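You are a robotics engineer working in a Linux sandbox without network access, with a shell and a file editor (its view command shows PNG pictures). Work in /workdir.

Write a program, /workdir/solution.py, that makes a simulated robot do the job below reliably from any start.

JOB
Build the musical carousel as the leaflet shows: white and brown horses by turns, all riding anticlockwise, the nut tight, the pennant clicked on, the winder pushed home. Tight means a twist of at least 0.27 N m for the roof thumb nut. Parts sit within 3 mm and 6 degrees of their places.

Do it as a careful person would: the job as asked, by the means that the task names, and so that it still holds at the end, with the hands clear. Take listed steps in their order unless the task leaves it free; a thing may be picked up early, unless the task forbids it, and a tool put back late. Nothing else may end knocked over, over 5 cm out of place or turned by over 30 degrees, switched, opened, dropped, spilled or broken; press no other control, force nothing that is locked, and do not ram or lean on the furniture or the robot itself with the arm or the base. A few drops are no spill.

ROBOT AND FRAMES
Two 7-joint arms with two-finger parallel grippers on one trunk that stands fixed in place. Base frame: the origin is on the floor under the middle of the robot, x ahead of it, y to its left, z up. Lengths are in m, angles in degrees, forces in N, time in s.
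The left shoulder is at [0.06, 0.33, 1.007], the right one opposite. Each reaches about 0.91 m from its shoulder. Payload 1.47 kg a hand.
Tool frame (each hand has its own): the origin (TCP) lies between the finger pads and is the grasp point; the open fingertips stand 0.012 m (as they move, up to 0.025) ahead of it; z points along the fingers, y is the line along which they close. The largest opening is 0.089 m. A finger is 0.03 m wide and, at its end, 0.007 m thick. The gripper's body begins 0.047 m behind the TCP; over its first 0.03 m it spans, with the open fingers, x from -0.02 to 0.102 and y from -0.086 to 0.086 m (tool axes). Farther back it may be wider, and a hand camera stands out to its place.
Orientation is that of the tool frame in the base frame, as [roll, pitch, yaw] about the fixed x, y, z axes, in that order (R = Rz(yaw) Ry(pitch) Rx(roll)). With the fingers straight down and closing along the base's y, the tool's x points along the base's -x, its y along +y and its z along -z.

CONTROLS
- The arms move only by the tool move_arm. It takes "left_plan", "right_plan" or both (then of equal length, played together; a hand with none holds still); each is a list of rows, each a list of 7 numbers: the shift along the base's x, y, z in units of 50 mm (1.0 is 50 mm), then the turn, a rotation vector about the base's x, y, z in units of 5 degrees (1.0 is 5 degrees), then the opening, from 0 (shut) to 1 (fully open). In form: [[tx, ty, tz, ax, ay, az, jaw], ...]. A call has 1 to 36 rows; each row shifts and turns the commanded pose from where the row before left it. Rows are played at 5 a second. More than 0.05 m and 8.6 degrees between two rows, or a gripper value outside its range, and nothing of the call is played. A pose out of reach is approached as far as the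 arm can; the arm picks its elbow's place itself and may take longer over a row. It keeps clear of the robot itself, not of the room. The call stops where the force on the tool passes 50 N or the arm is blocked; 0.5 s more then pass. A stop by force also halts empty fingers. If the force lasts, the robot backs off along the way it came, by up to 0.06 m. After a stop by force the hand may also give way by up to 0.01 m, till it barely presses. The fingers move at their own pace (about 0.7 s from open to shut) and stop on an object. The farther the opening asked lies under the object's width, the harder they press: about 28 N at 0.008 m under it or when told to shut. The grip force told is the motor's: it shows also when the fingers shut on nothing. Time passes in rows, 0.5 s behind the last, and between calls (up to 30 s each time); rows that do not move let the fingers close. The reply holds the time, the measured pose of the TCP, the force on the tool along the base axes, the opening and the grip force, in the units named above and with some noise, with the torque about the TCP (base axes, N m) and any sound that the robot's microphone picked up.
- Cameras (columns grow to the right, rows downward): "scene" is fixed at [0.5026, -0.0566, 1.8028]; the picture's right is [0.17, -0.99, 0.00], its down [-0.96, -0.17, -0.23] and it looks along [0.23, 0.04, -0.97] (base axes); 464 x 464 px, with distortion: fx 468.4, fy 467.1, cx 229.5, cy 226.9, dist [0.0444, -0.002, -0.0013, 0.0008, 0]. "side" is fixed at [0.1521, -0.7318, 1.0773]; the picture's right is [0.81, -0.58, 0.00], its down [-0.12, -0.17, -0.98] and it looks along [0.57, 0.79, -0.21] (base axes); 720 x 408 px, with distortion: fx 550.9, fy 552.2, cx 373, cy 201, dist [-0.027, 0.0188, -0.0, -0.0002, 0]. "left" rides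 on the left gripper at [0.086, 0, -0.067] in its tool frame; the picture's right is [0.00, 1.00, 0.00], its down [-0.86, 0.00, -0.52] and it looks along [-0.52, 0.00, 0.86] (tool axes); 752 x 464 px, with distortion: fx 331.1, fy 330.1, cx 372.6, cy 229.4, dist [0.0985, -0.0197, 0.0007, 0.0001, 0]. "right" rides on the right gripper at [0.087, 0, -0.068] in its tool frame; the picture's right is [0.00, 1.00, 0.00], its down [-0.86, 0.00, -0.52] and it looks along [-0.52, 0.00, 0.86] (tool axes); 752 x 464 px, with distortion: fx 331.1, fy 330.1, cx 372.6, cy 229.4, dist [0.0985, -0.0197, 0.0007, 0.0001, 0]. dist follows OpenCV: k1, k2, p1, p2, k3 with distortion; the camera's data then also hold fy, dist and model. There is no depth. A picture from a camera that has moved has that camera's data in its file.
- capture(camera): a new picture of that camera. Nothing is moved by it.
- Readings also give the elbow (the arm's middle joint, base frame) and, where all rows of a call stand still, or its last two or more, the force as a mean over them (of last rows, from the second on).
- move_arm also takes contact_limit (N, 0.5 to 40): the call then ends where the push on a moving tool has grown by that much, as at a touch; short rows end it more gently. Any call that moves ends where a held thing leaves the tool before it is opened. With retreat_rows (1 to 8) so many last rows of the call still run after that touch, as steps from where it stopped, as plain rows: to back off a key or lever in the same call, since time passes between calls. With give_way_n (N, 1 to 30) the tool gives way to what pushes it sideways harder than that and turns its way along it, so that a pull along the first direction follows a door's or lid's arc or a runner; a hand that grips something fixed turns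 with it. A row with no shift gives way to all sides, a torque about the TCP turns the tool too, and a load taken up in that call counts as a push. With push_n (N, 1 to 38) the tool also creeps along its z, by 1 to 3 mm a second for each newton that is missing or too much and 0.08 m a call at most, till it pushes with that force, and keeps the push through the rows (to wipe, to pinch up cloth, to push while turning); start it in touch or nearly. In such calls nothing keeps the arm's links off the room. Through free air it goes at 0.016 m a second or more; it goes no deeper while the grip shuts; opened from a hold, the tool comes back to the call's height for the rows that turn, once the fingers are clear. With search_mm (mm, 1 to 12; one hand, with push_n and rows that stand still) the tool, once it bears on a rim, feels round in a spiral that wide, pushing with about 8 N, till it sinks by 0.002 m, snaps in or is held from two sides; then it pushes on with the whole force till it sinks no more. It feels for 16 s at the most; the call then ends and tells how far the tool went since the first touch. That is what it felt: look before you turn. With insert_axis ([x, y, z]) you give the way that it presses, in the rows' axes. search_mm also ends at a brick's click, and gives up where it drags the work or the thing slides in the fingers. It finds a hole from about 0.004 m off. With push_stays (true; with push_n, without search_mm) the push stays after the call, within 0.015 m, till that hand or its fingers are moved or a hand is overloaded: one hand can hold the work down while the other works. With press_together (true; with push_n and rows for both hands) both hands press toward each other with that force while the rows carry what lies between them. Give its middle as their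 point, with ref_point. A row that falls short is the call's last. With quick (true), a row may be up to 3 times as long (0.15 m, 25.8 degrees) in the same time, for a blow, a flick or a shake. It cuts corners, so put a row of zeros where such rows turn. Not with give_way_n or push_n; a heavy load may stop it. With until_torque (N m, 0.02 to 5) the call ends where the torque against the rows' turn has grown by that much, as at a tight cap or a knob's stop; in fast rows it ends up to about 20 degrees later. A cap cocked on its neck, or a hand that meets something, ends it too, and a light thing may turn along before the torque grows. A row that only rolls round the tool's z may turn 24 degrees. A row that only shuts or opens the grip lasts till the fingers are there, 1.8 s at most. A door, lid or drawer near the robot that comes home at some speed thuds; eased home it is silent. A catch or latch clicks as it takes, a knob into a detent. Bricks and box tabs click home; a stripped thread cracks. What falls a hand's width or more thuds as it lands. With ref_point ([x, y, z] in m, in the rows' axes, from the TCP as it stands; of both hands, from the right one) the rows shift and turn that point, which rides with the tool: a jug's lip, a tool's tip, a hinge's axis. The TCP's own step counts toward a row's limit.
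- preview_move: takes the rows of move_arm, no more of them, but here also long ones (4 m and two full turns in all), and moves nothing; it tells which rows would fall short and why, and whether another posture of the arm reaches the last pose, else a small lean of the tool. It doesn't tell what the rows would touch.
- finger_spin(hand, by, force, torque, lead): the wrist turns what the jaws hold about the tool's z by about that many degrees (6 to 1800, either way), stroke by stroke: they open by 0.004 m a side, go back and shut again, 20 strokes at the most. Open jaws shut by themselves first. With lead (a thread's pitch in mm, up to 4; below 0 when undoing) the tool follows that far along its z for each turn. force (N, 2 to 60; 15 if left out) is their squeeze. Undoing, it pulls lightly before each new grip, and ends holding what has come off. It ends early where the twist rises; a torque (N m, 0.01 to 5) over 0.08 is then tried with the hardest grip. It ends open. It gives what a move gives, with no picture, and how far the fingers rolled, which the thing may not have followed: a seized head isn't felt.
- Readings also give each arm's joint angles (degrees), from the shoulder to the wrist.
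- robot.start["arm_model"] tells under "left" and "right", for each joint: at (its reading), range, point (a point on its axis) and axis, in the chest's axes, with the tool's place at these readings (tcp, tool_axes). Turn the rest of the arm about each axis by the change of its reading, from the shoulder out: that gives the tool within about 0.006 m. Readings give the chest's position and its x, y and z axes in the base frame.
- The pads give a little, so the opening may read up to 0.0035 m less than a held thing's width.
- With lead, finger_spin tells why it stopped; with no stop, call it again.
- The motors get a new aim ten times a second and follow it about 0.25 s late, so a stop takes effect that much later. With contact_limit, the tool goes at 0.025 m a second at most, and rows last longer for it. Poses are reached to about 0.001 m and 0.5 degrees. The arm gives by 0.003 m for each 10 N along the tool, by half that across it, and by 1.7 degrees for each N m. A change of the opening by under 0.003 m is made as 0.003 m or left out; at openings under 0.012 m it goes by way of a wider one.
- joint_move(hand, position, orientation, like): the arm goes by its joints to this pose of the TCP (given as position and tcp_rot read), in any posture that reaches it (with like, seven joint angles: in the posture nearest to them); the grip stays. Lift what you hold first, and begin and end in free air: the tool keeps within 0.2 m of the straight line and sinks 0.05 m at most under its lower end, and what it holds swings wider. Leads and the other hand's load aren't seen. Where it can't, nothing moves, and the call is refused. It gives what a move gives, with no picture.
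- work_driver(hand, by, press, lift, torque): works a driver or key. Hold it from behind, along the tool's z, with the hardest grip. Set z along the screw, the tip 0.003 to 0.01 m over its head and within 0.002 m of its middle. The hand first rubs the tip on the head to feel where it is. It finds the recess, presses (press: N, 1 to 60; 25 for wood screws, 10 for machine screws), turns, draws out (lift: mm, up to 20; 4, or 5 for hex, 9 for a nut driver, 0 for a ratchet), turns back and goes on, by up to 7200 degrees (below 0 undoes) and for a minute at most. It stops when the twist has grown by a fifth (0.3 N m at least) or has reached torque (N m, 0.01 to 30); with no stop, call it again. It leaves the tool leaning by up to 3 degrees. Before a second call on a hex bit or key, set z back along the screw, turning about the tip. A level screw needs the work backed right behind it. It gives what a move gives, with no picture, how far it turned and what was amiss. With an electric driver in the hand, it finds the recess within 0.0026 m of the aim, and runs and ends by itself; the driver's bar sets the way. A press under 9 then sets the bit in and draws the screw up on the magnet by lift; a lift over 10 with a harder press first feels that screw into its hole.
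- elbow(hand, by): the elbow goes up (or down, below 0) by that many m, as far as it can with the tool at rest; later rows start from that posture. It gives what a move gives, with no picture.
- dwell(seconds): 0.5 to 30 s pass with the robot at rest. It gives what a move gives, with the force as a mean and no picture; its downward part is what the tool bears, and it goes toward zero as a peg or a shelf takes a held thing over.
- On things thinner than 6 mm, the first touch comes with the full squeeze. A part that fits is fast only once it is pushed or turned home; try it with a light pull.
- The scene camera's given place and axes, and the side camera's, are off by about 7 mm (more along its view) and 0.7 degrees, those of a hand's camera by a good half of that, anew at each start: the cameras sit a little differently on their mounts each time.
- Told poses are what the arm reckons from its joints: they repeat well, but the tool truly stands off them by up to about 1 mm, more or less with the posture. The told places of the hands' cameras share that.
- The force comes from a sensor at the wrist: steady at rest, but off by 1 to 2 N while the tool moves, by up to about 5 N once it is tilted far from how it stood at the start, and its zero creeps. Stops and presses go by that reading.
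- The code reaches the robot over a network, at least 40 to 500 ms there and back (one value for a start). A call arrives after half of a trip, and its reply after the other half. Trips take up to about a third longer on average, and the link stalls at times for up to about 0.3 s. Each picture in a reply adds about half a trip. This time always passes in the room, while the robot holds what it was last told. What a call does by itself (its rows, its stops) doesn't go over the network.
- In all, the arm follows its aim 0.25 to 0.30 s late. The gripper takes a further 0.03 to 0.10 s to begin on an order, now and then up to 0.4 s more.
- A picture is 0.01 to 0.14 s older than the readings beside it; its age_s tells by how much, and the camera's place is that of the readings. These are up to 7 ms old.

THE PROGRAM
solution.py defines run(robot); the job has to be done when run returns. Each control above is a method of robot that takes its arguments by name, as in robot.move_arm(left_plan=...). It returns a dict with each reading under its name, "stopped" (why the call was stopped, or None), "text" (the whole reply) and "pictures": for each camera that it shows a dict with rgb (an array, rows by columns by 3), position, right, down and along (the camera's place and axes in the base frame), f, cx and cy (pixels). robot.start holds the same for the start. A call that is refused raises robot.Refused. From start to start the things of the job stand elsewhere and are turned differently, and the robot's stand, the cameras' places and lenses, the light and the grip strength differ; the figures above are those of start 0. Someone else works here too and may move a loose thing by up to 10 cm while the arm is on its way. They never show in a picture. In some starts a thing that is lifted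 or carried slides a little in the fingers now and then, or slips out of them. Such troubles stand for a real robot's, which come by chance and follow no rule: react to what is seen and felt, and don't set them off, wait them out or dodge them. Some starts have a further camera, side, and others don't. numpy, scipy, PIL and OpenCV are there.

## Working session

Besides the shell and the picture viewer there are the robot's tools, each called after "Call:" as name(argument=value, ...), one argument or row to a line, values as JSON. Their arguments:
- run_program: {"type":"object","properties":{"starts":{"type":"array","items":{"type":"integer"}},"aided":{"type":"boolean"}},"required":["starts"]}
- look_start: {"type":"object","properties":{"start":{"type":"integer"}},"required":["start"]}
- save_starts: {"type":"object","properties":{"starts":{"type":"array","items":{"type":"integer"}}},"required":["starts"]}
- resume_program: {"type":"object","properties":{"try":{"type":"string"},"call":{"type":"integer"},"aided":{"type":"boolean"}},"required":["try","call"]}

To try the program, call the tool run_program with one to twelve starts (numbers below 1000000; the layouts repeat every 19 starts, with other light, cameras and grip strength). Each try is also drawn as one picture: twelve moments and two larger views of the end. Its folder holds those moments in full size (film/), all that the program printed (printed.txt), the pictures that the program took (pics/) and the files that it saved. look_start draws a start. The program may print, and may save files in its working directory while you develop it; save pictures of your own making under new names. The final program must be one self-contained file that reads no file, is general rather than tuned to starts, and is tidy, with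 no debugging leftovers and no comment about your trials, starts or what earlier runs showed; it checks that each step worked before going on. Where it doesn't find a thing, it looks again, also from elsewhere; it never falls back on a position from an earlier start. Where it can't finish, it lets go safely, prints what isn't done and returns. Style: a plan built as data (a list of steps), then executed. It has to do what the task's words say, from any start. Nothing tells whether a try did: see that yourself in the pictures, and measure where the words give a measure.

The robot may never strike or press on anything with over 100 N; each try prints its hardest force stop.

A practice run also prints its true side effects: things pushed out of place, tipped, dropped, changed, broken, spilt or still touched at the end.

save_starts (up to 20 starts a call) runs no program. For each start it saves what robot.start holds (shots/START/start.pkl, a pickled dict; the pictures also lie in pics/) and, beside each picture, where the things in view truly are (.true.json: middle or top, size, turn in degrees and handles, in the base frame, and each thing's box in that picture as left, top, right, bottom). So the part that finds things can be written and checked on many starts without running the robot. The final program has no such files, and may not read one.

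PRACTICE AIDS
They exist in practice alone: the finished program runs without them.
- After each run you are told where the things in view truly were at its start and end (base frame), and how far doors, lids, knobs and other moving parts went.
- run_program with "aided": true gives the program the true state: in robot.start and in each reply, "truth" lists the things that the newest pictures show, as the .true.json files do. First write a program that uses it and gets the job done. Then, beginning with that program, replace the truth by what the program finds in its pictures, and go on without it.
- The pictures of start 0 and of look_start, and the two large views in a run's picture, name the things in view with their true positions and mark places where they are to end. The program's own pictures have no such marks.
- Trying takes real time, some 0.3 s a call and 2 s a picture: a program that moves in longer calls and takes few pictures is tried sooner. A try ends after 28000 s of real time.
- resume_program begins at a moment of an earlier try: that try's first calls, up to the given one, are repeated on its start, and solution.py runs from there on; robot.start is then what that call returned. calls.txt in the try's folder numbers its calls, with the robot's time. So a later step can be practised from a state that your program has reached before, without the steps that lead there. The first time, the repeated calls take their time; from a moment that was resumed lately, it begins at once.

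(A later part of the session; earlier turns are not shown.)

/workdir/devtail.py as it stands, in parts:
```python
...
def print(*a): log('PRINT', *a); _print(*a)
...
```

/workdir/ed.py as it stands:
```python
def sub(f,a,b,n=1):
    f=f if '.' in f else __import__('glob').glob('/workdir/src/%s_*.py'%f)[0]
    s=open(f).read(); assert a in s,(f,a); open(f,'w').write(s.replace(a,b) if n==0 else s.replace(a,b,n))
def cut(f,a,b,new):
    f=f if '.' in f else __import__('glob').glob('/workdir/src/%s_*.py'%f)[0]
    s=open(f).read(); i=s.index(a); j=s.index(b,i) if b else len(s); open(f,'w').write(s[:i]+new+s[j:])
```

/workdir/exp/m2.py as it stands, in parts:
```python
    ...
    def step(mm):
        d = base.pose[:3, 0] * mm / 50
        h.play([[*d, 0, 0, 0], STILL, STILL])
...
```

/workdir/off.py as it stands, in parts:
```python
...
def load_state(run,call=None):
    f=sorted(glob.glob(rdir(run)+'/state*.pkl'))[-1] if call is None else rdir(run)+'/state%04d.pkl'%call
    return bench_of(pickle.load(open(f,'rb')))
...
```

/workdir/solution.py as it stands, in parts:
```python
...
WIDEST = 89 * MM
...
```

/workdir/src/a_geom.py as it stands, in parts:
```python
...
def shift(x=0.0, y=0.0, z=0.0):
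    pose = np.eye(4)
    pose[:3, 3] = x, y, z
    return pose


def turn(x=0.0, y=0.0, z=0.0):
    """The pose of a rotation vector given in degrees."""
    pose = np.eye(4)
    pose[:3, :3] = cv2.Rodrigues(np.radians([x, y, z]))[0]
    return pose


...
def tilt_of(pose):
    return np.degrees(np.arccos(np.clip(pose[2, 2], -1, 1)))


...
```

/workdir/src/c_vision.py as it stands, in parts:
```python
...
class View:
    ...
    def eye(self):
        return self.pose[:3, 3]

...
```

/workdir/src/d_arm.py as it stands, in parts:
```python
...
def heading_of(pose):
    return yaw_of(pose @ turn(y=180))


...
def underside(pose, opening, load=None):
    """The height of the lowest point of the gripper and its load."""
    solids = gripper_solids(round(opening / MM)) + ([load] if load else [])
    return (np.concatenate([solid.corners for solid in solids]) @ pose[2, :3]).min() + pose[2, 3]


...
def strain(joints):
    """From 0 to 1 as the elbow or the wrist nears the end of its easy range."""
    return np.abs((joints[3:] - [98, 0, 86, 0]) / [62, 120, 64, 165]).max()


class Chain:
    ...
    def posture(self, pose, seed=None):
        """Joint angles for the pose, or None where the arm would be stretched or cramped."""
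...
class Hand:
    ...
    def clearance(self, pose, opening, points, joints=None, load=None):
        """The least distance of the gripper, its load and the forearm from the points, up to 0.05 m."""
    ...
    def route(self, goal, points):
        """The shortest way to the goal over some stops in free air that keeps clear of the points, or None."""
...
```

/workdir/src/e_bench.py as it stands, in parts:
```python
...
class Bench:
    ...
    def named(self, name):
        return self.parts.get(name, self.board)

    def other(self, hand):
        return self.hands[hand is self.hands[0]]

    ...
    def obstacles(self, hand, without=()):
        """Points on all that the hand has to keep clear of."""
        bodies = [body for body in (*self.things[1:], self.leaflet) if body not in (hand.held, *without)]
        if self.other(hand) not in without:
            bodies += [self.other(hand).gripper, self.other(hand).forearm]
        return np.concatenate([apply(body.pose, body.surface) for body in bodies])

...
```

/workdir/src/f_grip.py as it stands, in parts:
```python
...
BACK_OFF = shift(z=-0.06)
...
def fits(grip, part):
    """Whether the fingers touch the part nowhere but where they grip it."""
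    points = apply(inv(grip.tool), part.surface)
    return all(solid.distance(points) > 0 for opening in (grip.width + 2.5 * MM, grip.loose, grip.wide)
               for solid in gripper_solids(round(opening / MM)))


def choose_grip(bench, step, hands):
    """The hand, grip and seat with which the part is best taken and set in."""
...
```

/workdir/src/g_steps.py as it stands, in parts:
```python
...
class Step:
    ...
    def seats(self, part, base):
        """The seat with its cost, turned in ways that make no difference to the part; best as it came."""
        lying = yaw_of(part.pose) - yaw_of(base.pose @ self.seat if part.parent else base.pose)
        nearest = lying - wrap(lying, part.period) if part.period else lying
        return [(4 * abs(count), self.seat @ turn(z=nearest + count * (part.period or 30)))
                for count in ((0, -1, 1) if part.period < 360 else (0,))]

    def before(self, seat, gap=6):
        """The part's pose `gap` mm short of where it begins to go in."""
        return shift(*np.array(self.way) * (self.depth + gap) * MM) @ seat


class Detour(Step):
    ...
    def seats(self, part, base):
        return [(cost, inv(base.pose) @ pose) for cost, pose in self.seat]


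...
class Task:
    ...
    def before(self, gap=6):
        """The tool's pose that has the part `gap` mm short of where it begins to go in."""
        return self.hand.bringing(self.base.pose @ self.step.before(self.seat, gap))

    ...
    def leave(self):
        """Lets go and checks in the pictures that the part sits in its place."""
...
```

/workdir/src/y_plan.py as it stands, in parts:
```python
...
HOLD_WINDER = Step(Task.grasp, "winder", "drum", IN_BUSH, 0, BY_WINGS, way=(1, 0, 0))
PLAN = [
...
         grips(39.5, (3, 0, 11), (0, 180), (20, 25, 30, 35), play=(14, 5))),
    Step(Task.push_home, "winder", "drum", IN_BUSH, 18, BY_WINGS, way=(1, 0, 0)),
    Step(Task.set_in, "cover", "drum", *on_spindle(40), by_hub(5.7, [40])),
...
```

```bash
cd /workdir && cat src/y_plan.py src/z_run.py; cat build.py; cat devtail.py; cat exp/full.py exp/drop.py; cat t11.py
```

```text
# ---------------------------------------------------------------- the plan

def on_spindle(height, seat=None):
    return shift(z=height * MM) if seat is None else seat, SPINDLE_TOP / MM - height


def in_socket(angle):
    """A horse's seat: seen from above, it heads anticlockwise round the platform."""
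    return turn(z=angle) @ shift(SOCKET_RADIUS, 0, 4 * MM) @ turn(z=90), 12.3


def by_hub(height, tilts, inset=0):
    return grips(23.5, (0, 0, height), range(0, 360, 30), tilts, inset)


BY_KNOB = [grip for height, tilt, inset in ((68, 20, 8), (68, 30, 4), (68, 40, 0), (69, 45, 0), (70, 50, 0),
                                            (76, 20, 8), (76, 35, 2), (76, 50, 0))
           for grip in grips(11.8, (0, 0, height), ALL_ROUND, (tilt, -tilt), inset, cost=(height - 68) / 3)]
BY_WINGS = [grip for x, z, tilt in ((27, -9, 8), (26, -10, 16), (24, -11, 25), (21.5, -11, 35))
            for grip in grips(28, (x, 0, z), [180], [tilt])] + grips(28, (16.5, 0, -2), [180], [0], cost=3)
IN_BUSH = shift(73.6 * MM, 0, 24 * MM)
HOLD_WINDER = Step(Task.grasp, "winder", "drum", IN_BUSH, 0, BY_WINGS, way=(1, 0, 0))
PLAN = [
    Step(Task.set_in, "movement", "drum", shift(29.3 * MM, 0, 12 * MM), 7,
         grips(39.5, (3, 0, 11), (0, 180), (20, 25, 30, 35), play=(14, 5))),
    Step(Task.push_home, "winder", "drum", IN_BUSH, 18, BY_WINGS, way=(1, 0, 0)),
    Step(Task.set_in, "cover", "drum", *on_spindle(40), by_hub(5.7, [40])),
    Step(Task.set_in, "platform", "drum", *on_spindle(55, PLATFORM_SEAT), by_hub(6.5, [40])),
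    Step(Task.mount, "first brown horse", "platform", *in_socket(90), BY_KNOB),
    Step(Task.mount, "second brown horse", "platform", *in_socket(270), BY_KNOB, wheel=90),
    Step(Task.mount, "first white horse", "platform", *in_socket(180), BY_KNOB),
    Step(Task.mount, "second white horse", "platform", *in_socket(0), BY_KNOB),
    Step(Task.set_in, "column", "drum", *on_spindle(73),
         grips(25.5, (0, 0, 68), range(0, 360, 30), (30, 35, 40), inset=1)),
    Step(Task.set_in, "roof", "drum", *on_spindle(159), by_hub(27, (30, 40), inset=1)),
    Step(Task.screw_on, "nut", "drum", shift(z=200 * MM), 12.7, by_hub(2, [-25], inset=6)),
    Step(Task.tighten, "nut", "drum", shift(z=200 * MM), 0, grips(23.5, (0, 0, -2), range(150, 271, 10), [-60], inset=-10),
         wheel=-42),
    Step(Task.set_in, "pennant", "drum", shift(z=217.3 * MM), 6.7, grips(12.8, (0, 0, 1.5), ALL_ROUND, (25, 35), inset=2)),
    Step(Task.click_on, "pennant", "drum", shift(z=216 * MM), 0,
         grips(5, (0, 0, 16.5), (0, 180), (25, 30, 35, 40), play=(12, 12))),
    Step(Task.touch_up, "winder", "drum", IN_BUSH, 0, grips(14, (38, 0, -4), [180], [35], play=(0, 0)), way=(1, 0, 0)),
]
LEEWAYS = (0.7, 0.75, 0.8, 0.85, 0.9, 1)


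def carry_out(bench, step):
    """Does a step; after a mishap it takes stock and begins the step anew."""
    for leeway in LEEWAYS:
        try:
            return Task(bench, step, leeway).attempt()
        except Trouble as trouble:
            if isinstance(trouble, Shortfall) and trouble.bearable and leeway == 1:
                return None
            print(f"Once more, since {trouble}.")
            if not isinstance(trouble, Shortfall):
                with suppress(Trouble):
                    bench.stand_back()
                    bench.review()
    return Task(bench, step).attempt()


def run(robot):
    bench, to_do = Bench(robot), list(PLAN)
    try:
        bench.survey(); bench.left = len(to_do); checkpoint("surveyed")
        for step in PLAN:
            try:
                carry_out(bench, step)
                to_do = [other for other in to_do if other is not step]; bench.left -= 1; checkpoint("done")
            except Shortfall as shortfall:
                print(f"Going on, though {shortfall}.")
    except (Trouble, robot.Refused) as trouble:
        print(f"Stopped, since {trouble}.")
    print(f"Not done: {', '.join(map(str, to_do))}." if to_do else "The carousel is built.")
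    bench.stand_back()
"""build.py                      -> final solution.py
   build.py EXP [RUN CALL]       -> dev build with exp/EXP.py, optionally resuming from runs/RUN*/stateCALL.pkl"""
import sys,glob,base64,zlib
src=''.join(open(f).read()+'\n' for f in sorted(glob.glob('/workdir/src/*.py'))).rstrip()+'\n'
if len(sys.argv)>1:
    src+=open('/workdir/devtail.py').read()
    if len(sys.argv)>2:
        r=sys.argv[2].split('.'); f=glob.glob('/workdir/runs/%03d_%s/state%04d.pkl'%(int(r[0]),'start'+r[1] if len(r)>1 else '*',int(sys.argv[3])))[0]
        src+='RESUME = pickle.loads(zlib.decompress(base64.b64decode(%r)))\n'%base64.b64encode(zlib.compress(open(f,'rb').read()))
    else: src+='RESUME = None\n'
    src+=open('/workdir/exp/%s.py'%sys.argv[1]).read()
compile(src,'solution.py','exec'); open('/workdir/solution.py','w').write(src); print(src.count('\n'),'lines')

# ======================================================================= DEV ONLY
import pickle, sys, time, base64, zlib, traceback
np.set_printoptions(precision=2, suppress=True, linewidth=200)
def fmt(T): return '[%.2f %.2f %.2f | %.2f %.2f yaw %.2f]' % (*(T[:3, 3] * 1000), *rotvec(T @ turn(z=-yaw_of(T)))[:2], yaw_of(T))
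class Spy:
    def __init__(s, robot, calls=0):
        s.robot, s.start, s.Refused, s.calls, s.truth = robot, dict(robot.start), robot.Refused, calls, {}; s.last = s.start
    def __getattr__(s, name):
        if name.startswith('__'): raise AttributeError(name)
        def call(**k):
            try: r = getattr(s.robot, name)(**k)
            except s.Refused as e:
                log('   REFUSED', name, e); raise
            s.calls += 1
            if name == 'capture':
                log('  #%d capture %s' % (s.calls, k['camera']))
                if 'truth' in r: s.truth = r['truth']
                return r
            if name == 'preview_move':
                log('  #%d preview %s' % (s.calls, r['text'])); return r
            s.last = r
            hs = [h for h in ('left', 'right') if h + '_plan' in k or k.get('hand') == h] or ['left', 'right']
            opt = {a: (np.round(b, 3).tolist() if not isinstance(b, (str, bool)) else b) for a, b in k.items() if not a.endswith('_plan') and a not in ('like', 'position', 'orientation', 'hand')}
            for h in hs:
                log('  #%d %s %s n%d %s t%.0f p%s r%s F%s%s T%s w%.1f g%.0f q%s%s' % (s.calls, name[:5], h[0], len(k.get(h + '_plan', [])), opt or '', r['time'], np.array(r[h + '_position']) * 1000, np.array(r[h + '_tcp_rot']), np.array(r[h + '_force']),
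                    ' M%s' % np.array(r[h + '_mean force']) if h + '_mean force' in r else '', np.array(r[h + '_ft_torque']), r[h + '_width'] * 1000, r[h + '_grip_force'], np.array(r[h + '_joint angles']).round().astype(int), ' STOP ' + str(r['stopped']).split('; the commanded pose now lies')[0].replace('the force on the tool changed by as much as was asked', 'touch') if r['stopped'] else ''))
            for l in r['text'].split('\n'):
                if not l.startswith(('time', 'left_', 'right_', 'chest', 'truth')) and 'joints allow' not in l and 'stops so far' not in l and l.strip() and l.strip() not in str(r['stopped']): log('       |', l)
            return r
        return call
_LOG = None
def log(*a):
    global _LOG
    if _LOG is None: _LOG = open('log.txt', 'w')
    _LOG.write(' '.join(' '.join(str(x).split()) if isinstance(x, np.ndarray) else str(x) for x in a).replace('[ ', '[').replace('  ', ' ').replace('  ', ' ') + '\n'); _LOG.flush()
_print = print
def print(*a): log('PRINT', *a); _print(*a)
DEV = {}
_view_init = View.__init__
def _vi(self, picture, camera, fingers=(), told=None):
    _view_init(self, picture, camera, fingers, told)
    b = DEV.get('bench'); self.number = DEV['spy'].calls
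    if b is None: return
    side = next((h.side for h in b.hands if h.camera is camera), 'scene')
    pic = {k: v for k, v in picture.items() if k != 'rgb'}
    pickle.dump(dict(pic=pic, png=cv2.imencode('.png', np.asarray(picture['rgb'], np.uint8))[1], side=side, state=state_of(b), truth=DEV['spy'].truth), open('view%04d.pkl' % self.number, 'wb'))
View.__init__ = _vi
_bench_init = Bench.__init__
def _bi(self, robot):
    _bench_init(self, robot); DEV['bench'] = self
    if RESUME: restore(self, RESUME)
Bench.__init__ = _bi
def plain(o): return {k: v for k, v in vars(o).items() if isinstance(v, (np.ndarray, float, int, bool, str, type(None), np.floating, np.bool_)) and k not in ('surface', 'stand', 'period', 'rest', 'held')}
def state_of(b):
    return dict(calls=DEV['spy'].calls, model={k: DEV['spy'].start[k] for k in ('arm_model', 'chest position', 'chest axes')},
                readings={k: v for k, v in DEV['spy'].last.items() if k not in ('pictures', 'truth', 'arm_model')},
                board=b.board.pose, overhead=vars(b.overhead).copy(), parts={n: dict(plain(p), parent=p.parent and getattr(p.parent, 'name', None) or p.parent and p.parent.side) for n, p in b.parts.items()},
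                stands=[(s.name, s.solids is HOLDER, s.pose) for s in b.stands], bench=plain(b),
                hands=[dict(camera=vars(h.camera).copy(), plain=plain(h), held=h.held and h.held.name) for h in b.hands])
def restore(b, st):
    b.board.pose = b.leaflet.pose = st['board']; vars(b.overhead).update(st['overhead']); vars(b).update(st['bench'])
    for n, p in st['parts'].items():
        p = dict(p)
        if 'pose' in p: p['local'] = p.pop('pose')
        vars(b.parts[n]).update(p); b.parts[n].parent = {**b.parts, 'left': b.hands[0], 'right': b.hands[1], None: None}[p.get('parent')]
    b.stands = [Body(n, HOLDER if k else REST, p) for n, k, p in st['stands']]
    for h, d in zip(b.hands, st['hands']):
        vars(h.camera).update(d['camera']); vars(h).update(d['plain']); h.held = d['held'] and b.parts[d['held']]
def checkpoint(tag):
    st = state_of(DEV['bench']); st['tag'] = tag
    pickle.dump(st, open('state%04d.pkl' % st['calls'], 'wb')); log('CHECKPOINT', st['calls'], tag, 'cpu %.0f' % time.process_time())
def begin(robot):
    spy = DEV['spy'] = Spy(robot, RESUME['calls'] if RESUME else 0)
    if RESUME: spy.start = {**RESUME['readings'], **{k: v for k, v in spy.start.items() if v is not None}, **RESUME['model']}; spy.last = spy.start
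    return spy
def truth(*words):
    T = DEV['spy'].truth; T = T if isinstance(T, list) else T.get('things', [])
    log('TRUTH', *['%s %s yaw %s tilt %s z%s;' % (x['name'], x['centre'], x['yaw'], x['tilt'], x['foot_top_z']) for x in T if any(w in x['name'] for w in words)])
def guarded(f):
    def run(robot):
        try: f(robot)
        except Exception: log(traceback.format_exc()[-700:]); _print('EXCEPTION')
    return run
def near(*parts):
    T = DEV['spy'].truth
    for p in parts:
        c = apply(p.pose, (p.surface.min(0) + p.surface.max(0)) / 2); key = p.name.split()[-1]
        xs = [x for x in T if x['name'].endswith(key)]
        if xs:
            x = min(xs, key=lambda x: norm(c - x['centre']))
            log('TRUE', p.name, x['centre'], 'off', (np.array(x['centre']) - c) * 1000, 'yaw', x['yaw'], 'believed %.1f' % yaw_of(p.pose), 'tilt', x['tilt'], x['foot_top_z'])
def scores(b, views):
    out = []
    for p in b.parts.values():
        m = edge_marks(views, p, b.things) if p.pose is not None else []
        if len(m) > 5: out.append('%s %d/%d' % (''.join(w[0] for w in p.name.split()[:-1]) + p.name.split()[-1][:3], 100 * m.mean(), len(m)))
    return ' '.join(out)
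_run = run
@guarded
def run(robot):
    spy = begin(robot)
    if RESUME:
        Bench.survey = lambda self: None
        PLAN[:] = PLAN[len(PLAN) - RESUME['bench']['left']:]
    _run(spy); log('END cpu %.0f' % time.process_time())
@guarded
def run(robot):
    spy = begin(robot); bench = Bench(spy); bench.survey(); bench.left = len(PLAN); checkpoint("surveyed")
    rng = np.random.default_rng(int(robot.start["pictures"]["scene"]["f"] * 1000) + int(1e4 * abs(robot.start["left_position"][0])))
    small = list(rng.permutation(["movement", "winder", "nut", "pennant", "column"])[:4])
    names = small + [rng.choice([n for n in bench.parts if "horse" in n])] + [rng.choice(["cover", "platform", "roof"])] * int(rng.random() < 0.5)
    bench.expect_all_in_place = lambda views: None
    for name in names:
        step = next(s for s in PLAN if s.part == name)
        if "horse" in name: step = replace(step, base="drum", seat=shift(z=0.055) @ in_socket(0)[0], wheel=0)
        task = Task(bench, step)
        try:
            task.choose(*bench.hands); task.grasp(); hand, part = task.hand, task.part
            part.attach(hand); hand.move(shift(z=0.025) @ hand.pose, pace=0.008)
            poses = hand.route(hand.bringing(step.before(task.goal)), bench.obstacles(hand))
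            k = int(rng.integers(0, 4)); log("DROP", name, k, len(poses))
            if k: hand.move(*poses[:k])
            hand.held = None; part.parent = None; part.local = None
            hand.opening = task.grip.wide; hand.move(*poses[k:k + 2], pause=2); hand.move(shift(z=0.05) @ hand.pose)
        except Trouble as t:
            log("SKIP", t); bench.stand_back()
    bench.stand_back(); checkpoint("dropped")
    bench.tour(bench.look); bench.look_down(); checkpoint("toured")
"""feasibility of all steps for drum offsets"""
from off import *
import off
def trial(x,y,yaw,steps=None):
    b=load_state('32.3',25); d=b.parts['drum']; d.pose=shift(x,y,d.pose[2,3])@turn(z=yaw); out=[]
    for st in PLAN:
        p=b.parts[st.part]
        if steps is None or any(s in st.part for s in steps):
          t=time.time()
          try:
            h,g,seat=choose_grip(b,st,b.hands); leave=b.parts[st.base].pose@seat@g.tool
            pts=b.obstacles(h,without=[p,b.other(h)])
            out.append('%s y%.0f %s h%.0f t%.0f z%.0f s%.2f c%.1f (%.0fs)'%(st.part[:9],yaw_of(seat),h.side[0],heading_of(g.tool),(180-tilt_of(g.tool))*np.sign(-g.tool[2,0]),min(apply(g.tool,s.corners)[:,2].min() for s in gripper_solids(round(g.width/MM))[:1])/MM,strain(h.chain.posture(b.parts[st.base].pose@st.before(seat)@g.tool)),h.clearance(leave,g.loose,pts)/MM,time.time()-t))
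          except Trouble as e: out.append(st.part+' NONE')
        p.parent,p.local=b.parts[st.base],st.seat
        if st.wheel>0: p.parent.local=p.parent.local@turn(z=st.wheel); p.parent.wheeled=90
    print(x,y,yaw,'; '.join(out))
if __name__=='__main__':
  for x,y,yaw in ((0.71,0,-90),(0.71,0.015,-90),(0.72,0.03,-88),(0.70,-0.02,-93)): trial(x,y,yaw,sys.argv[1:] or None)
```

```bash
cd /workdir && cat off.py t14.py t15.py t16.py && cat lg.sh st.sh fin.py
```

```text
import os
os.environ['OMP_NUM_THREADS']='1';os.environ['OPENBLAS_NUM_THREADS']='1'
import glob,pickle,json,time,sys
for _f in sorted(glob.glob('/workdir/src/[a-y]_*.py')): exec(compile(open(_f).read(),_f,'exec'))
np.set_printoptions(precision=2,suppress=True,linewidth=200)
def toolpose(d,h):
    T=shift(*d[h+'_position']); T[:3,:3]=Rotation.from_euler('xyz',d[h+'_tcp_rot'],degrees=True).as_matrix(); return T
def fmt(T): return '[%.2f %.2f %.2f | %.2f %.2f yaw %.2f]'%(*(T[:3,3]*1000),*rotvec(T@turn(z=-yaw_of(T)))[:2],yaw_of(T))
def draw(view,outlines,sc=2,crop=None,rot=True):
    im=cv2.resize(view.image.astype(np.uint8)[:,:,::-1],None,fx=sc,fy=sc,interpolation=cv2.INTER_CUBIC)
    for o in outlines:
        if o.view is not view: continue
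        px=view.project(apply(o.body.pose,o.points))
        ok=(np.abs(o.misses())<1)&(o.weights>0.2) if o.found is not None else np.ones(len(px),bool)
        for p,k in zip((px+.5)*sc-.5,ok): cv2.circle(im,(int(round(p[0])),int(round(p[1]))),1 if sc>1 else 0,(0,255,0) if k else (0,0,255),-1)
    if crop is not None:
        x0,y0,x1,y1=[int(c*sc) for c in crop]; im=cv2.copyMakeBorder(im,1000,1000,1000,1000,0)[y0+1000:y1+1000,x0+1000:x1+1000]
    return im[::-1,::-1] if rot else im
def montage(name,ims,cols):
    H=max(i.shape[0] for i in ims);W=max(i.shape[1] for i in ims)
    ims=[cv2.copyMakeBorder(np.ascontiguousarray(i),0,H-i.shape[0],0,W-i.shape[1],0) for i in ims]
    while len(ims)%cols: ims.append(ims[0]*0)
    cv2.imwrite('/workdir/v/'+name+'.png',np.vstack([np.hstack(ims[i:i+cols]) for i in range(0,len(ims),cols)]))
def ortho(v,o,ex,ey,xr,yr,res,grid=5,gam=0.8):
    xs=np.arange(xr[0],xr[1],res);ys=np.arange(yr[1],yr[0],-res)
    X=np.array(o)+xs[None,:,None]*np.array(ex)*MM+ys[:,None,None]*np.array(ey)*MM
    im=cv2.remap(v.image[:,:,::-1],v.project(X).astype(np.float32),None,cv2.INTER_CUBIC)
    im=(255*(np.clip(im,0,255)/255)**gam).astype(np.uint8); ov=im.copy()
    for g in np.arange(np.ceil(xr[0]/grid),xr[1]/grid)*grid:
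        u=int(round((g-xr[0])/res)); cv2.line(ov,(u,0),(u,len(ys)),(255,255,0),1); cv2.putText(im,'%d'%g,(u-8,10),0,0.35,(0,255,0),1)
    for g in np.arange(np.ceil(yr[0]/grid),yr[1]/grid)*grid:
        w=int(round((yr[1]-g)/res)); cv2.line(ov,(0,w),(len(xs),w),(255,255,0),1); cv2.putText(im,'%d'%g,(0,w+3),0,0.35,(0,255,0),1)
    return cv2.addWeighted(im,0.8,ov,0.2,0)
def sideview(v,T,xr,yr,res,grid=5):
    d=T[:3,3]-v.eye; ex=unit(np.cross(d,T[:3,2])); return ortho(v,T[:3,3],ex,T[:3,2],xr,yr,res,grid)
def topview(v,T,z,xr,yr,res,grid=5): return ortho(v,apply(T,[0,0,z*MM]),T[:3,0],T[:3,1],xr,yr,res,grid)
class FakeRobot:
    def __init__(s,start): s.start=start
def _restore(b, st):
    b.board.pose = b.leaflet.pose = st['board']; vars(b.overhead).update(st['overhead']); vars(b).update(st['bench'])
    for n, p in st['parts'].items():
        p = dict(p)
        if 'pose' in p: p['local'] = p.pop('pose')
        vars(b.parts[n]).update(p); b.parts[n].parent = {**b.parts, 'left': b.hands[0], 'right': b.hands[1], None: None}[p.get('parent')]
    b.stands = [Body(n, HOLDER if k else REST, p) for n, k, p in st['stands']]
    for h, d in zip(b.hands, st['hands']):
        vars(h.camera).update(d['camera']); vars(h).update(d['plain']); h.held = d['held'] and b.parts[d['held']]
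def bench_of(st):
    b=Bench(FakeRobot({**st['readings'],**st['model']})); _restore(b,st); return b
def rdir(run):
    r=str(run).split('.'); return glob.glob('/workdir/runs/%03d_'%int(r[0])+('start'+r[1] if len(r)>1 else '*'))[0]
def load_state(run,call=None):
    f=sorted(glob.glob(rdir(run)+'/state*.pkl'))[-1] if call is None else rdir(run)+'/state%04d.pkl'%call
    return bench_of(pickle.load(open(f,'rb')))
def load_view(run,n,b=None):
    d=pickle.load(open(rdir(run)+'/view%04d.pkl'%n,'rb')); own=bench_of(d['state']); b=b or own
    pic=dict(d['pic'],rgb=cv2.imdecode(d['png'],1))
    if d['side']=='scene': v=View(pic,b.overhead)
    else:
        i=d['side']=='right'; h=own.hands[i]
        v=View(pic,b.hands[i].camera,[Body('fingers',gripper_solids(round(h.width/MM))[:5],h.pose),own.other(h).gripper,own.other(h).forearm],h.pose@HAND_CAMERA)
    v.bench,v.truth,v.number,v.side=own,d['truth'],n,d['side']; return v
def view_numbers(run): return [int(f[-8:-4]) for f in sorted(glob.glob(rdir(run)+'/view*.pkl'))]
log=print
def near(*a): pass
def checkpoint(*a): pass
_d=open('/workdir/devtail.py').read(); exec(_d[_d.index('def scores('):])
from off import *
def why(b,step,gs=None,hands=None):
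    part,base=b.parts[step.part],b.parts[step.base]
    for hand in hands or b.hands:
        pts=b.obstacles(hand,without=[part,b.other(hand)]); out=[]
        for g in gs or step.grips:
            if not fits(g,part): continue
            seat=step.seats(part,base)[0]; take,leave=part.pose@g.tool,base.pose@seat@g.tool; s=''
            for pose,op in [(take,g.wide),(take@BACK_OFF,g.wide),(leave,g.loose),(step.before(base.pose@seat)@g.tool,g.width),(leave@BACK_OFF,g.loose)]:
                j=hand.chain.posture(pose); s+=' J' if j is None else ' H' if headroom(pose,op)<MM else ' %d/%d'%(100*strain(j),1000*hand.clearance(pose,op,pts,j))
            if s.count('J')<3: out.append('%.0f,%.0f:%s'%(heading_of(g.tool),180-tilt_of(g.tool),s))
        print(hand.side,'; '.join(out))
if __name__=='__main__':
    b=load_state('33.23'); print(fmt(b.parts['pennant'].pose),fmt(b.parts['drum'].pose)); why(b,PLAN[12])
    b=load_state('33.7',int(sorted(glob.glob(rdir('33.7')+'/state*'))[-5][-8:-4])); print(fmt(b.parts['pennant'].pose)); why(b,PLAN[12])
from off import *
def dropped(run):
    b=load_state(run); ns=view_numbers(run)[-11:-1]; vs=[load_view(run,n,b) for n in ns]
    T={}
    for v in vs:
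        for t in v.truth: T[t['name'],tuple(np.round(t['centre'],2)) if 'horse' in t['name'] else 0]=t
    return b,vs,list(T.values())
if __name__=='__main__':
  ims=[]
  for s in range(24,34):
    b,vs,T=dropped('34.%d'%s)
    print(s,[n[:9] for n,p in b.parts.items() if p.pose is None],*sorted({'%s t%d;'%(t['name'].split()[-1],t['tilt']) for t in T if t['tilt']>6 and 'leaflet' not in t['name']}))
    if s in (26,30,33): ims.append(draw(vs[5],[],0.8,(150,60,650,440)))
    if s in (24,31,32): ims.append(draw(vs[0],[],0.8,(150,0,650,380)))
  montage('a',ims,3)
from t15 import *
import off
for run in sys.argv[1:]:
    run,*only=run.split(':')
    b,vs,T=dropped(run)
    if run=='33.5':
        b=load_view(run,61).bench; vs=[load_view(run,n,b) for n in view_numbers(run)[-10:]]; b.parts['movement'].parent=None; b.parts['movement'].pose=None
    for n,p in b.parts.items():
        if p.pose is None and (not only or only[0] in n):
            t=time.time(); ok=b.locate(p,vs,b.lying)
            if not ok: print('   ',run,n,'NONE'); continue
            c=apply(p.pose,(p.surface.min(0)+p.surface.max(0))/2); x=min([x for x in T if x['name'].endswith(n.split()[-1])],key=lambda x:norm(c-x['centre']))
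            print('   ',run,n,'%.0fs'%(time.time()-t),p.fallen,'off',((c-x['centre'])*1000).round(1),'tilt %.0f/%d'%(tilt_of(p.pose),x['tilt']),'yaw %.0f/%d'%(np.degrees(np.arctan2(p.pose[1,0],p.pose[0,0])),x['yaw']),'low %.1f'%(apply(p.pose,p.surface)[:,2].min()*1000-749),flush=True)
    if not only: pickle.dump({n:(p.pose,p.fallen) for n,p in b.parts.items()},open('v/dr%s.pkl'%run,'wb'))
#!/bin/bash
# lg.sh RUN[.START] [from-pattern]: compact log
r=${1%%.*}; s=${1#*.}; [ "$s" = "$1" ] && s='*'
sed -n "/${2:-.}/,\$p" /workdir/runs/$(printf %03d $r)_start$s/log.txt | sed 's/ q\[[^]]*\]//; s/ r\[[^]]*\]//; s/move_ //; s/contact_limit/cl/' | sed 's/ F\[[^]]*\] M/ M/' | grep -v ' capture ' | cut -c1-${W:-230}
#!/bin/bash
# st.sh RUN [pattern]: grep all starts of a run
for d in /workdir/runs/$(printf %03d $1)_start*; do echo "== ${d##*_}"; grep -E "${2:-PRINT|FOUND|Error|TWISTS|END|REFUSED}" $d/log.txt | cut -c1-${W:-150}; done
"""fin.py RUN: last true poses of the parts relative to the drum (aided runs)"""
from off import *
def final(run,upto=1e9):
    last={}
    for n in [n for n in view_numbers(run) if n<=upto][-14:]:
        T=pickle.load(open(rdir(run)+'/view%04d.pkl'%n,'rb'))['truth']
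        d=[t for t in T if t['name']=='carousel drum']
        if not d: continue
        d=d[0]; K=shift(*d['centre'][:2],0.749)@turn(z=d['yaw'])@shift(-0.00145)
        for x in T:
            c=apply(inv(K),x['centre'])*1000; k=x['name'].split()[-1]
            if k in('board','leaflet','drum'): continue
            if k=='horse': k=x['name'][0]+'h%d'%(round(np.degrees(np.arctan2(c[1],c[0]))/90)%4*90 if norm(c[:2])<70 else -1)
            last[k]='%s(%.0f %.0f %.0f y%.0f t%d)'%(k[:5],*c,wrap(x['yaw']-d['yaw']),x['tilt'])
    return ' '.join(last[k] for k in sorted(last))
if __name__=='__main__':
  for d in sorted(glob.glob('runs/%03d_start*'%int(sys.argv[1]))):
    s=d.split('start')[-1]
    for u in sys.argv[2:] or [1e9]: print(s,final('%s.%s'%(sys.argv[1],s),int(u)))
```

```bash
cd /workdir && time python t11.py
```

```text
0.71 0 -90 movement y0 r h180 t25 z11 s0.57 c4.2 (0s); winder y-0 r h180 t25 z-11 s0.50 c6.8 (0s); cover y-0 l h30 t40 z6 s0.73 c9.1 (0s); platform y180 l h-60 t40 z7 s0.59 c6.5 (0s); first bro y180 r h-150 t-20 z68 s0.67 c9.5 (4s); second br y-0 r h-30 t-30 z68 s0.80 c12.8 (4s); first whi y-90 r h-30 t-40 z68 s0.65 c14.6 (4s); second wh y90 r h-150 t-20 z68 s0.67 c9.5 (4s); column y-0 r h150 t35 z68 s0.79 c8.6 (0s); roof y180 r h-30 t40 z27 s0.72 c13.1 (0s); nut y-0 l h-60 t-25 z2 s0.83 c4.6 (0s); nut y0 r h-90 t-60 z-2 s0.94 c4.6 (0s); pennant y0 r h170 t35 z1 s0.65 c4.0 (0s); pennant y0 l h0 t40 z16 s0.73 c6.6 (0s); winder y0 r h180 t35 z-4 s0.46 c13.3 (0s)
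0.71 0.015 -90 movement y0 r h180 t25 z11 s0.57 c4.2 (0s); winder y-0 r h180 t25 z-11 s0.51 c6.8 (0s); cover y-0 l h30 t40 z6 s0.72 c9.1 (0s); platform y180 l h-60 t40 z7 s0.59 c6.5 (0s); first bro y180 r h-150 t-20 z68 s0.66 c9.5 (4s); second br y-0 r h-20 t-30 z68 s0.69 c9.5 (4s); first whi y-90 r h-30 t-40 z68 s0.75 c14.6 (4s); second wh y90 r h-150 t-20 z68 s0.66 c9.5 (4s); column y-0 r h150 t35 z68 s0.80 c8.6 (0s); roof y180 r h-30 t40 z27 s0.73 c13.1 (0s); nut y-0 l h-60 t-25 z2 s0.73 c4.6 (0s); nut y0 r h-90 t-60 z-2 s0.92 c4.6 (0s); pennant y0 r h170 t35 z1 s0.66 c4.0 (0s); pennant y0 l h0 t40 z16 s0.69 c6.6 (0s); winder y0 r h180 t35 z-4 s0.47 c13.3 (0s)
0.72 0.03 -88 movement y0 r h180 t25 z11 s0.75 c4.2 (0s); winder y-0 r h180 t25 z-11 s0.55 c6.8 (0s); cover y-2 l h30 t40 z6 s0.70 c9.1 (0s); platform y180 l h-60 t40 z7 s0.59 c6.5 (0s); first bro y180 r h-150 t-20 z68 s0.62 c9.5 (4s); second br y-0 r h-20 t-30 z68 s0.83 c9.5 (4s); first whi y-90 r h-20 t-40 z68 s0.62 c12.3 (4s); second wh y90 r h-150 t-20 z68 s0.62 c9.5 (4s); column y-2 r h150 t35 z68 s0.81 c9.3 (0s); roof y180 r h-30 t40 z27 s0.74 c13.1 (0s); nut y-2 l h-60 t-25 z2 s0.73 c4.5 (0s); nut y0 r h-90 t-60 z-2 s0.95 c4.6 (0s); pennant y0 r h170 t35 z1 s0.78 c4.0 (0s); pennant y0 l h0 t40 z16 s0.70 c6.6 (0s); winder y0 r h180 t35 z-4 s0.53 c13.3 (0s)
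0.7 -0.02 -93 movement y0 r h180 t25 z11 s0.56 c4.2 (0s); winder NONE; cover y3 l h30 t40 z6 s0.75 c9.1 (0s); platform y180 l h-60 t40 z7 s0.60 c6.5 (0s); first bro y-180 r h-150 t-20 z68 s0.71 c9.5 (4s); second br y0 r h-30 t-30 z68 s0.67 c12.8 (4s); first whi y-90 r h-30 t-40 z68 s0.56 c14.6 (4s); second wh y90 r h-150 t-20 z68 s0.71 c9.5 (4s); column y3 r h180 t40 z68 s0.74 c12.8 (0s); roof y180 r h-30 t40 z27 s0.74 c13.1 (0s); nut y3 r h-120 t-25 z2 s0.63 c4.6 (0s); nut y0 r h-90 t-60 z-2 s0.90 c4.6 (0s); pennant y0 r h170 t35 z1 s0.64 c4.0 (0s); pennant y0 r h180 t35 z16 s0.61 c6.9 (0s); winder y0 r h180 t35 z-4 s0.52 c13.3 (0s)
real	1m11.787s
user	1m11.546s
sys	0m0.087s
```

```bash
cd /workdir && cat > t14.py <<'EOF'
from off import *
def why(b,step,gs=None,hands=None,held=False):
    part,base=b.named(step.part),b.named(step.base)
    for hand in hands or b.hands:
        pts=b.obstacles(hand,without=[part]+[b.other(hand)]*(not held)); out=[]
        for g in gs or step.grips:
            if not fits(g,part): continue
            seat=step.seats(part,base)[0][1]; take,leave=part.pose@g.tool,base.pose@seat@g.tool; s=''
            st=[(take,g.wide),(take@BACK_OFF,g.wide),(leave,g.loose),(base.pose@step.before(seat)@g.tool,g.width),(leave@BACK_OFF,g.loose)]
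            if step.wheel: st.append((base.pose@turn(z=step.wheel)@seat@g.tool,g.loose))
            for pose,op in st:
                j=hand.chain.posture(pose); s+=' J' if j is None else ' H' if underside(pose,op)<0.7494 else ' %d/%d'%(100*strain(j),1000*hand.clearance(pose,op,pts,j))
            if s.count('J')<3: out.append('%.0f,%.0f:%s'%(heading_of(g.tool),180-tilt_of(g.tool),s))
        print(hand.side,'; '.join(out))
def put(h,pose,width):
    h.told=pose; h.error=np.eye(4); h.width=h.opening=width; h.reply=dict(h.reply); h.reply[h.side+'_joint angles']=h.chain.posture(pose)
def built(x,y,yaw,upto,run='32.3',call=25):
    b=load_state(run,call); d=b.parts['drum']; d.pose=shift(x,y,d.pose[2,3])@turn(z=yaw)
    for st in PLAN[:upto]:
        p=b.parts[st.part]; p.parent,p.local=b.parts[st.base],st.seat
        if st.wheel>0: p.parent.local=p.parent.local@turn(z=st.wheel); p.parent.wheeled=90
    for h in b.hands: put(h,h.rest,WIDEST)
    return b
if __name__=='__main__':
  for x,y,yaw in ((0.71,0,-90),(0.70,0.018,-92),(0.72,0.03,-88),(0.70,-0.02,-93),(0.715,-0.02,-90),(0.725,0,-95)):
    b=built(x,y,yaw,11); print('==',x,y,yaw)
    try:
        h,g,seat=choose_grip(b,HOLD_WINDER,b.hands); put(h,b.parts['winder'].pose@g.tool,g.width); h.held=b.parts['winder']; print('hold',h.side,180-tilt_of(g.tool))
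    except Trouble as e: print(e); why(b,HOLD_WINDER); continue
    why(b,PLAN[11],hands=[b.other(h)],held=True)
    try:
        h,g,seat=choose_grip(b,PLAN[11],[b.other(h)]); print('->',h.side,heading_of(g.tool))
        h.opening=0.05; r=h.route(b.parts['nut'].pose@g.tool@BACK_OFF,b.obstacles(h)); print('route',r and len(r))
    except Trouble as e: print(e)
EOF
time python t14.py
```

```text
== 0.71 0 -90
hold right 35.0
left 170,60: 78/8 88/41 78/4 79/5 88/41 J; 180,60: 63/8 63/42 63/4 63/5 63/41 J; -170,60: 64/8 64/41 64/4 63/5 64/41 J; -160,60: 64/8 64/41 64/4 64/5 64/41 J; -150,60: 82/8 77/41 82/4 82/5 77/41 88/4; -90,60: 94/8 89/42 94/4 94/5 89/41 J
no hand can take the nut as it lies
== 0.7 0.018 -92
hold right 35.0
left 170,60: 74/8 86/41 74/4 74/5 86/41 J; 180,60: 65/8 64/42 65/4 64/5 64/41 J; -170,60: 65/8 65/41 65/4 64/5 65/41 J; -160,60: 65/8 65/41 65/4 64/5 65/41 J; -150,60: 77/8 71/41 77/4 77/5 71/41 82/4; -140,60: 95/8 91/41 95/4 95/5 91/41 65/4; -90,60: 99/8 95/42 99/4 99/5 95/41 J
-> left -140.0
route 30
== 0.72 0.03 -88
hold right 35.0
left 170,60: 76/8 86/41 76/4 77/5 86/41 J; 180,60: 64/8 63/42 64/4 63/5 63/41 J; -170,60: 64/8 64/41 64/4 63/5 64/41 J; -160,60: 64/8 64/41 64/4 63/5 64/41 J; -150,60: 81/8 76/41 81/4 81/5 76/41 85/4; -90,60: 94/8 90/42 94/4 94/5 90/41 J
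no hand can take the nut as it lies
== 0.7 -0.02 -93
hold right 35.0
left 170,60: 85/8 98/41 85/4 86/5 98/41 J; 180,60: 63/8 63/42 63/4 63/5 63/41 J; -170,60: 64/8 64/41 64/4 63/5 64/41 J; -160,60: 63/8 64/41 63/4 63/5 64/41 J; -150,60: 80/8 75/41 80/4 80/5 75/41 96/4; -140,60: 98/8 95/41 98/4 98/5 95/41 63/4; -90,60: 96/8 92/42 96/4 96/5 92/41 J
-> left -140.0
route 31
== 0.715 -0.02 -90
hold right 35.0
left 170,60: 89/8 98/41 89/4 90/5 98/41 J; 180,60: 62/8 62/42 62/4 62/5 62/41 J; -170,60: 62/8 63/41 62/4 62/5 63/41 J; -160,60: 66/8 63/41 66/4 66/5 63/41 J; -150,60: 84/8 80/41 84/4 84/5 80/41 J; -90,60: 91/8 87/42 91/4 91/5 87/41 J
no hand can take the nut as it lies
== 0.725 0 -95
hold right 35.0
left 180,60: 74/8 77/42 74/4 75/5 77/41 J; -170,60: 62/8 62/41 62/4 62/5 62/41 J; -160,60: 62/8 63/41 62/4 62/5 63/41 J; -150,60: 72/8 66/41 72/4 72/5 66/41 J; -140,60: 91/8 86/41 91/4 90/5 86/41 82/4
-> left -140.0
route 32
real	0m5.216s
user	0m5.105s
sys	0m0.080s
```

```bash
cd /workdir && W=200 ./st.sh 33 "STEP tighten|TWISTS" | grep -B1 -A3 "STEP" | head -40; grep -A30 "STEP tighten" runs/033_start7/log.txt | grep "move_ l" | sed 's/ F\[.*w/ w/' | cut -c1-200 | tail -22
```

```text
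== start1
STEP tighten the nut left heading 180 tilt 60 [-4.09 0.00 23.46 | 0.00 120.00 yaw 180.00]
TWISTS [0. 0.23 0.2 0.27 0.25 0.21 0.2 0.18 0.16 0.27 0.32 0.37 0.41] 27.4
TWISTS [0. 0.11 0.37 0.32 0.38 0.38] 28.3
TWISTS [0. 0.05 0.23 0.24 0.33 0.33 0.25 0.25 0.21 0.19 0.12 0.05 0.23 0.29 0.38] 28.1
--
== start10
STEP tighten the nut left heading -60 tilt 60 [2.05 -3.54 23.46 | -103.92 -60.00 yaw -60.00]
TWISTS [0. 0.26 0.29 0.41 0.35] 27.9
TWISTS [0. 0.28 0.19 0.23 0.33 0.3 0.29 0.25 0.18 0.21 0.18 0.21 0.24 0.29 0.44] 27.8
TWISTS [0. 0.07 0.17 0.27 0.31 0.31 0.23 0.13 0.16 0.13 0.13 0.06 0.26 0.34 0.32] 27.6
--
== start12
STEP tighten the nut left heading 180 tilt 60 [-4.09 0.00 23.46 | 0.00 120.00 yaw 180.00]
STEP tighten the nut left heading 180 tilt 60 [-4.09 0.00 23.46 | 0.00 120.00 yaw 180.00]
STEP tighten the nut left heading 180 tilt 60 [-4.09 0.00 23.46 | 0.00 120.00 yaw 180.00]
== start13
== start14
== start16
STEP tighten the nut left heading 180 tilt 60 [-4.09 0.00 23.46 | 0.00 120.00 yaw 180.00]
STEP tighten the nut left heading 180 tilt 60 [-4.09 0.00 23.46 | 0.00 120.00 yaw 180.00]
STEP tighten the nut left heading 180 tilt 60 [-4.09 0.00 23.46 | 0.00 120.00 yaw 180.00]
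STEP tighten the nut left heading 180 tilt 60 [-4.09 0.00 23.46 | 0.00 120.00 yaw 180.00]
STEP tighten the nut left heading 180 tilt 60 [-4.09 0.00 23.46 | 0.00 120.00 yaw 180.00]
STEP tighten the nut left heading 180 tilt 60 [-4.09 0.00 23.46 | 0.00 120.00 yaw 180.00]
== start17
== start21
== start23
STEP tighten the nut left heading 180 tilt 60 [-4.09 0.00 23.46 | 0.00 120.00 yaw 180.00]
TWISTS [0. 0.18 0.26 0.35 0.4 ] 28.3
TWISTS [0. 0.21 0.22 0.31 0.38 0.42] 27.6
TWISTS [0. 0.14 0.06 0.14 0.26 0.34 0.42] 28.1
--
== start7
STEP tighten the nut left heading 180 tilt 60 [-4.09 0.00 23.46 | 0.00 120.00 yaw 180.00]
TWISTS [0. 0.11 0.28 0.31 0.24 0.2 0.23 0.15 0.11 0.03 0.22 0.26 0.31 0.34 0.34] 28.1
TWISTS [0. 0.15 0.22 0.34 0.36 0.31 0.3 0.27 0.19 0.15 0.03 0.07 0.19 0.29 0.29] 27.6
TWISTS [0. 0.16 0.21 0.26 0.34 0.3 0.28 0.16 0.21 0.13 0.1 0.05 0.17 0.26 0.33] 27.5
 #443 move_ l n19 t912 p[500. 479.1 1029.5] r[-180. 0. 60.] w32.0 g0 q[ 2 -3 -21 110 -1 73 42]
 #450 move_ l n31 t929 p[683.7 53.9 1002.5] r[-179. -60.2 -58.8] w49.9 g0 q[143 -38 -112 109 38 9 -83]
 #452 move_ l n3 t931 p[692.5 35.7 989.1] r[-179.2 -60.1 -59.2] w40.2 g0 q[148 -40 -115 106 36 8 -82]
 #453 move_ l n7 {'contact_limit': 4} t933 p[708.2 11.6 971.9] r[-178. -59.8 -59.7] w40.2 g0 q[156 -44 -120 102 33 5 -80]
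 #454 move_ l n2 t934 p[708.1 9.4 971.8] r[-178.5 -59.9 -59.2] w40.2 g0 q[156 -44 -120 101 33 5 -80]
 #455 move_ l n2 t935 p[708. 9.4 971.8] r[-178.5 -59.9 -59.2] w40.2 g0 q[156 -44 -120 101 33 5 -80]
 #456 move_ l n2 t936 p[708.6 10.7 970.8] r[-178.5 -59.9 -59.2] w40.2 g0 q[156 -44 -120 101 33 5 -80]
 #457 move_ l n2 t937 p[707.7 10.2 971.6] r[-178.5 -59.9 -59.2] w40.2 g0 q[156 -44 -120 102 33 5 -80]
 #458 move_ l n2 t938 p[708.7 10.9 971.7] r[-178.5 -59.9 -59.7] w40.2 g0 q[156 -44 -120 101 33 6 -80]
 #459 move_ l n2 t940 p[708.5 9.3 971.3] r[-178.8 -60.4 -59. ] w40.2 g0 q[156 -45 -120 101 33 5 -81]
 #460 move_ l n2 t940 p[708.1 10.5 971.2] r[-178.6 -59.9 -59.7] w40.2 g0 q[156 -44 -120 101 33 6 -80]
 #461 move_ l n1 t941 p[708.1 10.5 971.3] r[-178.6 -59.9 -59.7] w40.2 g0 q[156 -44 -120 101 33 6 -80]
 #462 move_ l n1 t942 p[708.1 10.5 971.3] r[-178.6 -59.9 -59.7] w40.2 g0 q[156 -44 -120 101 33 6 -80]
 #463 move_ l n1 t943 p[708.1 10.5 971.3] r[-178.6 -59.9 -59.7] w40.2 g0 q[156 -44 -120 101 33 6 -80]
 #464 move_ l n1 t944 p[708.1 10.5 971.3] r[-178.6 -59.9 -59.7] w40.2 g0 q[156 -44 -120 101 33 6 -80]
 #465 move_ l n2 t946 p[708. 10.4 971.3] r[-178.7 -59.9 -59.6] w23.8 g28 q[156 -44 -120 101 33 6 -80]
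 #466 move_ l n1 {'ref_point': [0.003, -0.003, -0.023]} t946 p[708.6 10.9 971.3] r[-178.8 -60. -62.1] w23.8 g28 q[156 -44 -121 100 34 10 -83]
 #467 move_ l n1 {'ref_point': [0.002, -0.004, -0.023]} t947 p[709.1 10.6 971.3] r[-178.7 -60. -65. ] w23.8 g28 q[156 -45 -121 98 33 14 -84]
 #468 move_ l n1 {'ref_point': [0.002, -0.004, -0.023]} t948 p[709.3 10.4 971.2] r[-178.7 -60. -67.7] w23.8 g28 q[155 -46 -122 96 31 17 -85]
```

```bash
cd /workdir && python - <<'EOF'
from ed import *
sub('y','range(150, 271, 10), [-60], inset=-10),\n         wheel=-42)','range(0, 360, 5), [-60], inset=-10),\n         wheel=-36)')
EOF
sed -i 's/^    why(b,PLAN\[11\].*$//' t14.py && time python t14.py; python t6.py 33.21 2>&1 | tail -22 | cut -c1-200
```

```text
== 0.71 0 -90
hold right 35.0
-> left -150.0
route 30
== 0.7 0.018 -92
hold right 35.0
-> left -150.0
route 31
== 0.72 0.03 -88
hold right 35.0
-> left -150.0
route 30
== 0.7 -0.02 -93
hold right 35.0
-> left -150.0
route 31
== 0.715 -0.02 -90
hold right 35.0
-> left -150.0
route 30
== 0.725 0 -95
hold right 35.0
-> left -145.0
route 30
LOCATE drum 0.82/0
LOCATE drum 0.82/0 0.77/0
LOCATE drum 0.88/0 0.88/0 0.71/0
LOCATE cover 0.87/0
LOCATE platform 0.87/0
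LOCATE roof 0.93/0 0.93/0 0.93/0
LOCATE column 0.69/0
LOCATE movement 0.79/0 0.79/0
LOCATE first white horse 0.73/3 0.68/3
LOCATE second white horse 0.68/3
LOCATE first brown horse 0.69/3 0.68/3
LOCATE second brown horse 0.68/3
LOCATE winder 0.65/0
LOCATE nut 0.82/0 0.82/0 0.82/0
LOCATE pennant 0.83/0 0.83/0 0.83/0
33.21 15.5s [704.00 18.84 748.59 | 0.00 0.00 yaw -91.72] [-0.92 -0.88 2.77 | 0.03 -0.23 yaw 0.15] [0.41 1.20 3.33 | 0.27 0.01 yaw 0.20]
    drum -0.1 -0.2 0 0.88; cove -280.2 69.9 -0 0.89; plat -283.2 -90.2 -0 0.86; roof 275.2 60.0 0 0.90; colu 284.7 -65.1 -0 0.68; move -165.3 -125.3 -0 0.77; fw 315.1 -130.5 -0 0.87; sw 134.8 -130.1 -
real	0m6.782s
user	0m6.631s
sys	0m0.072s
```

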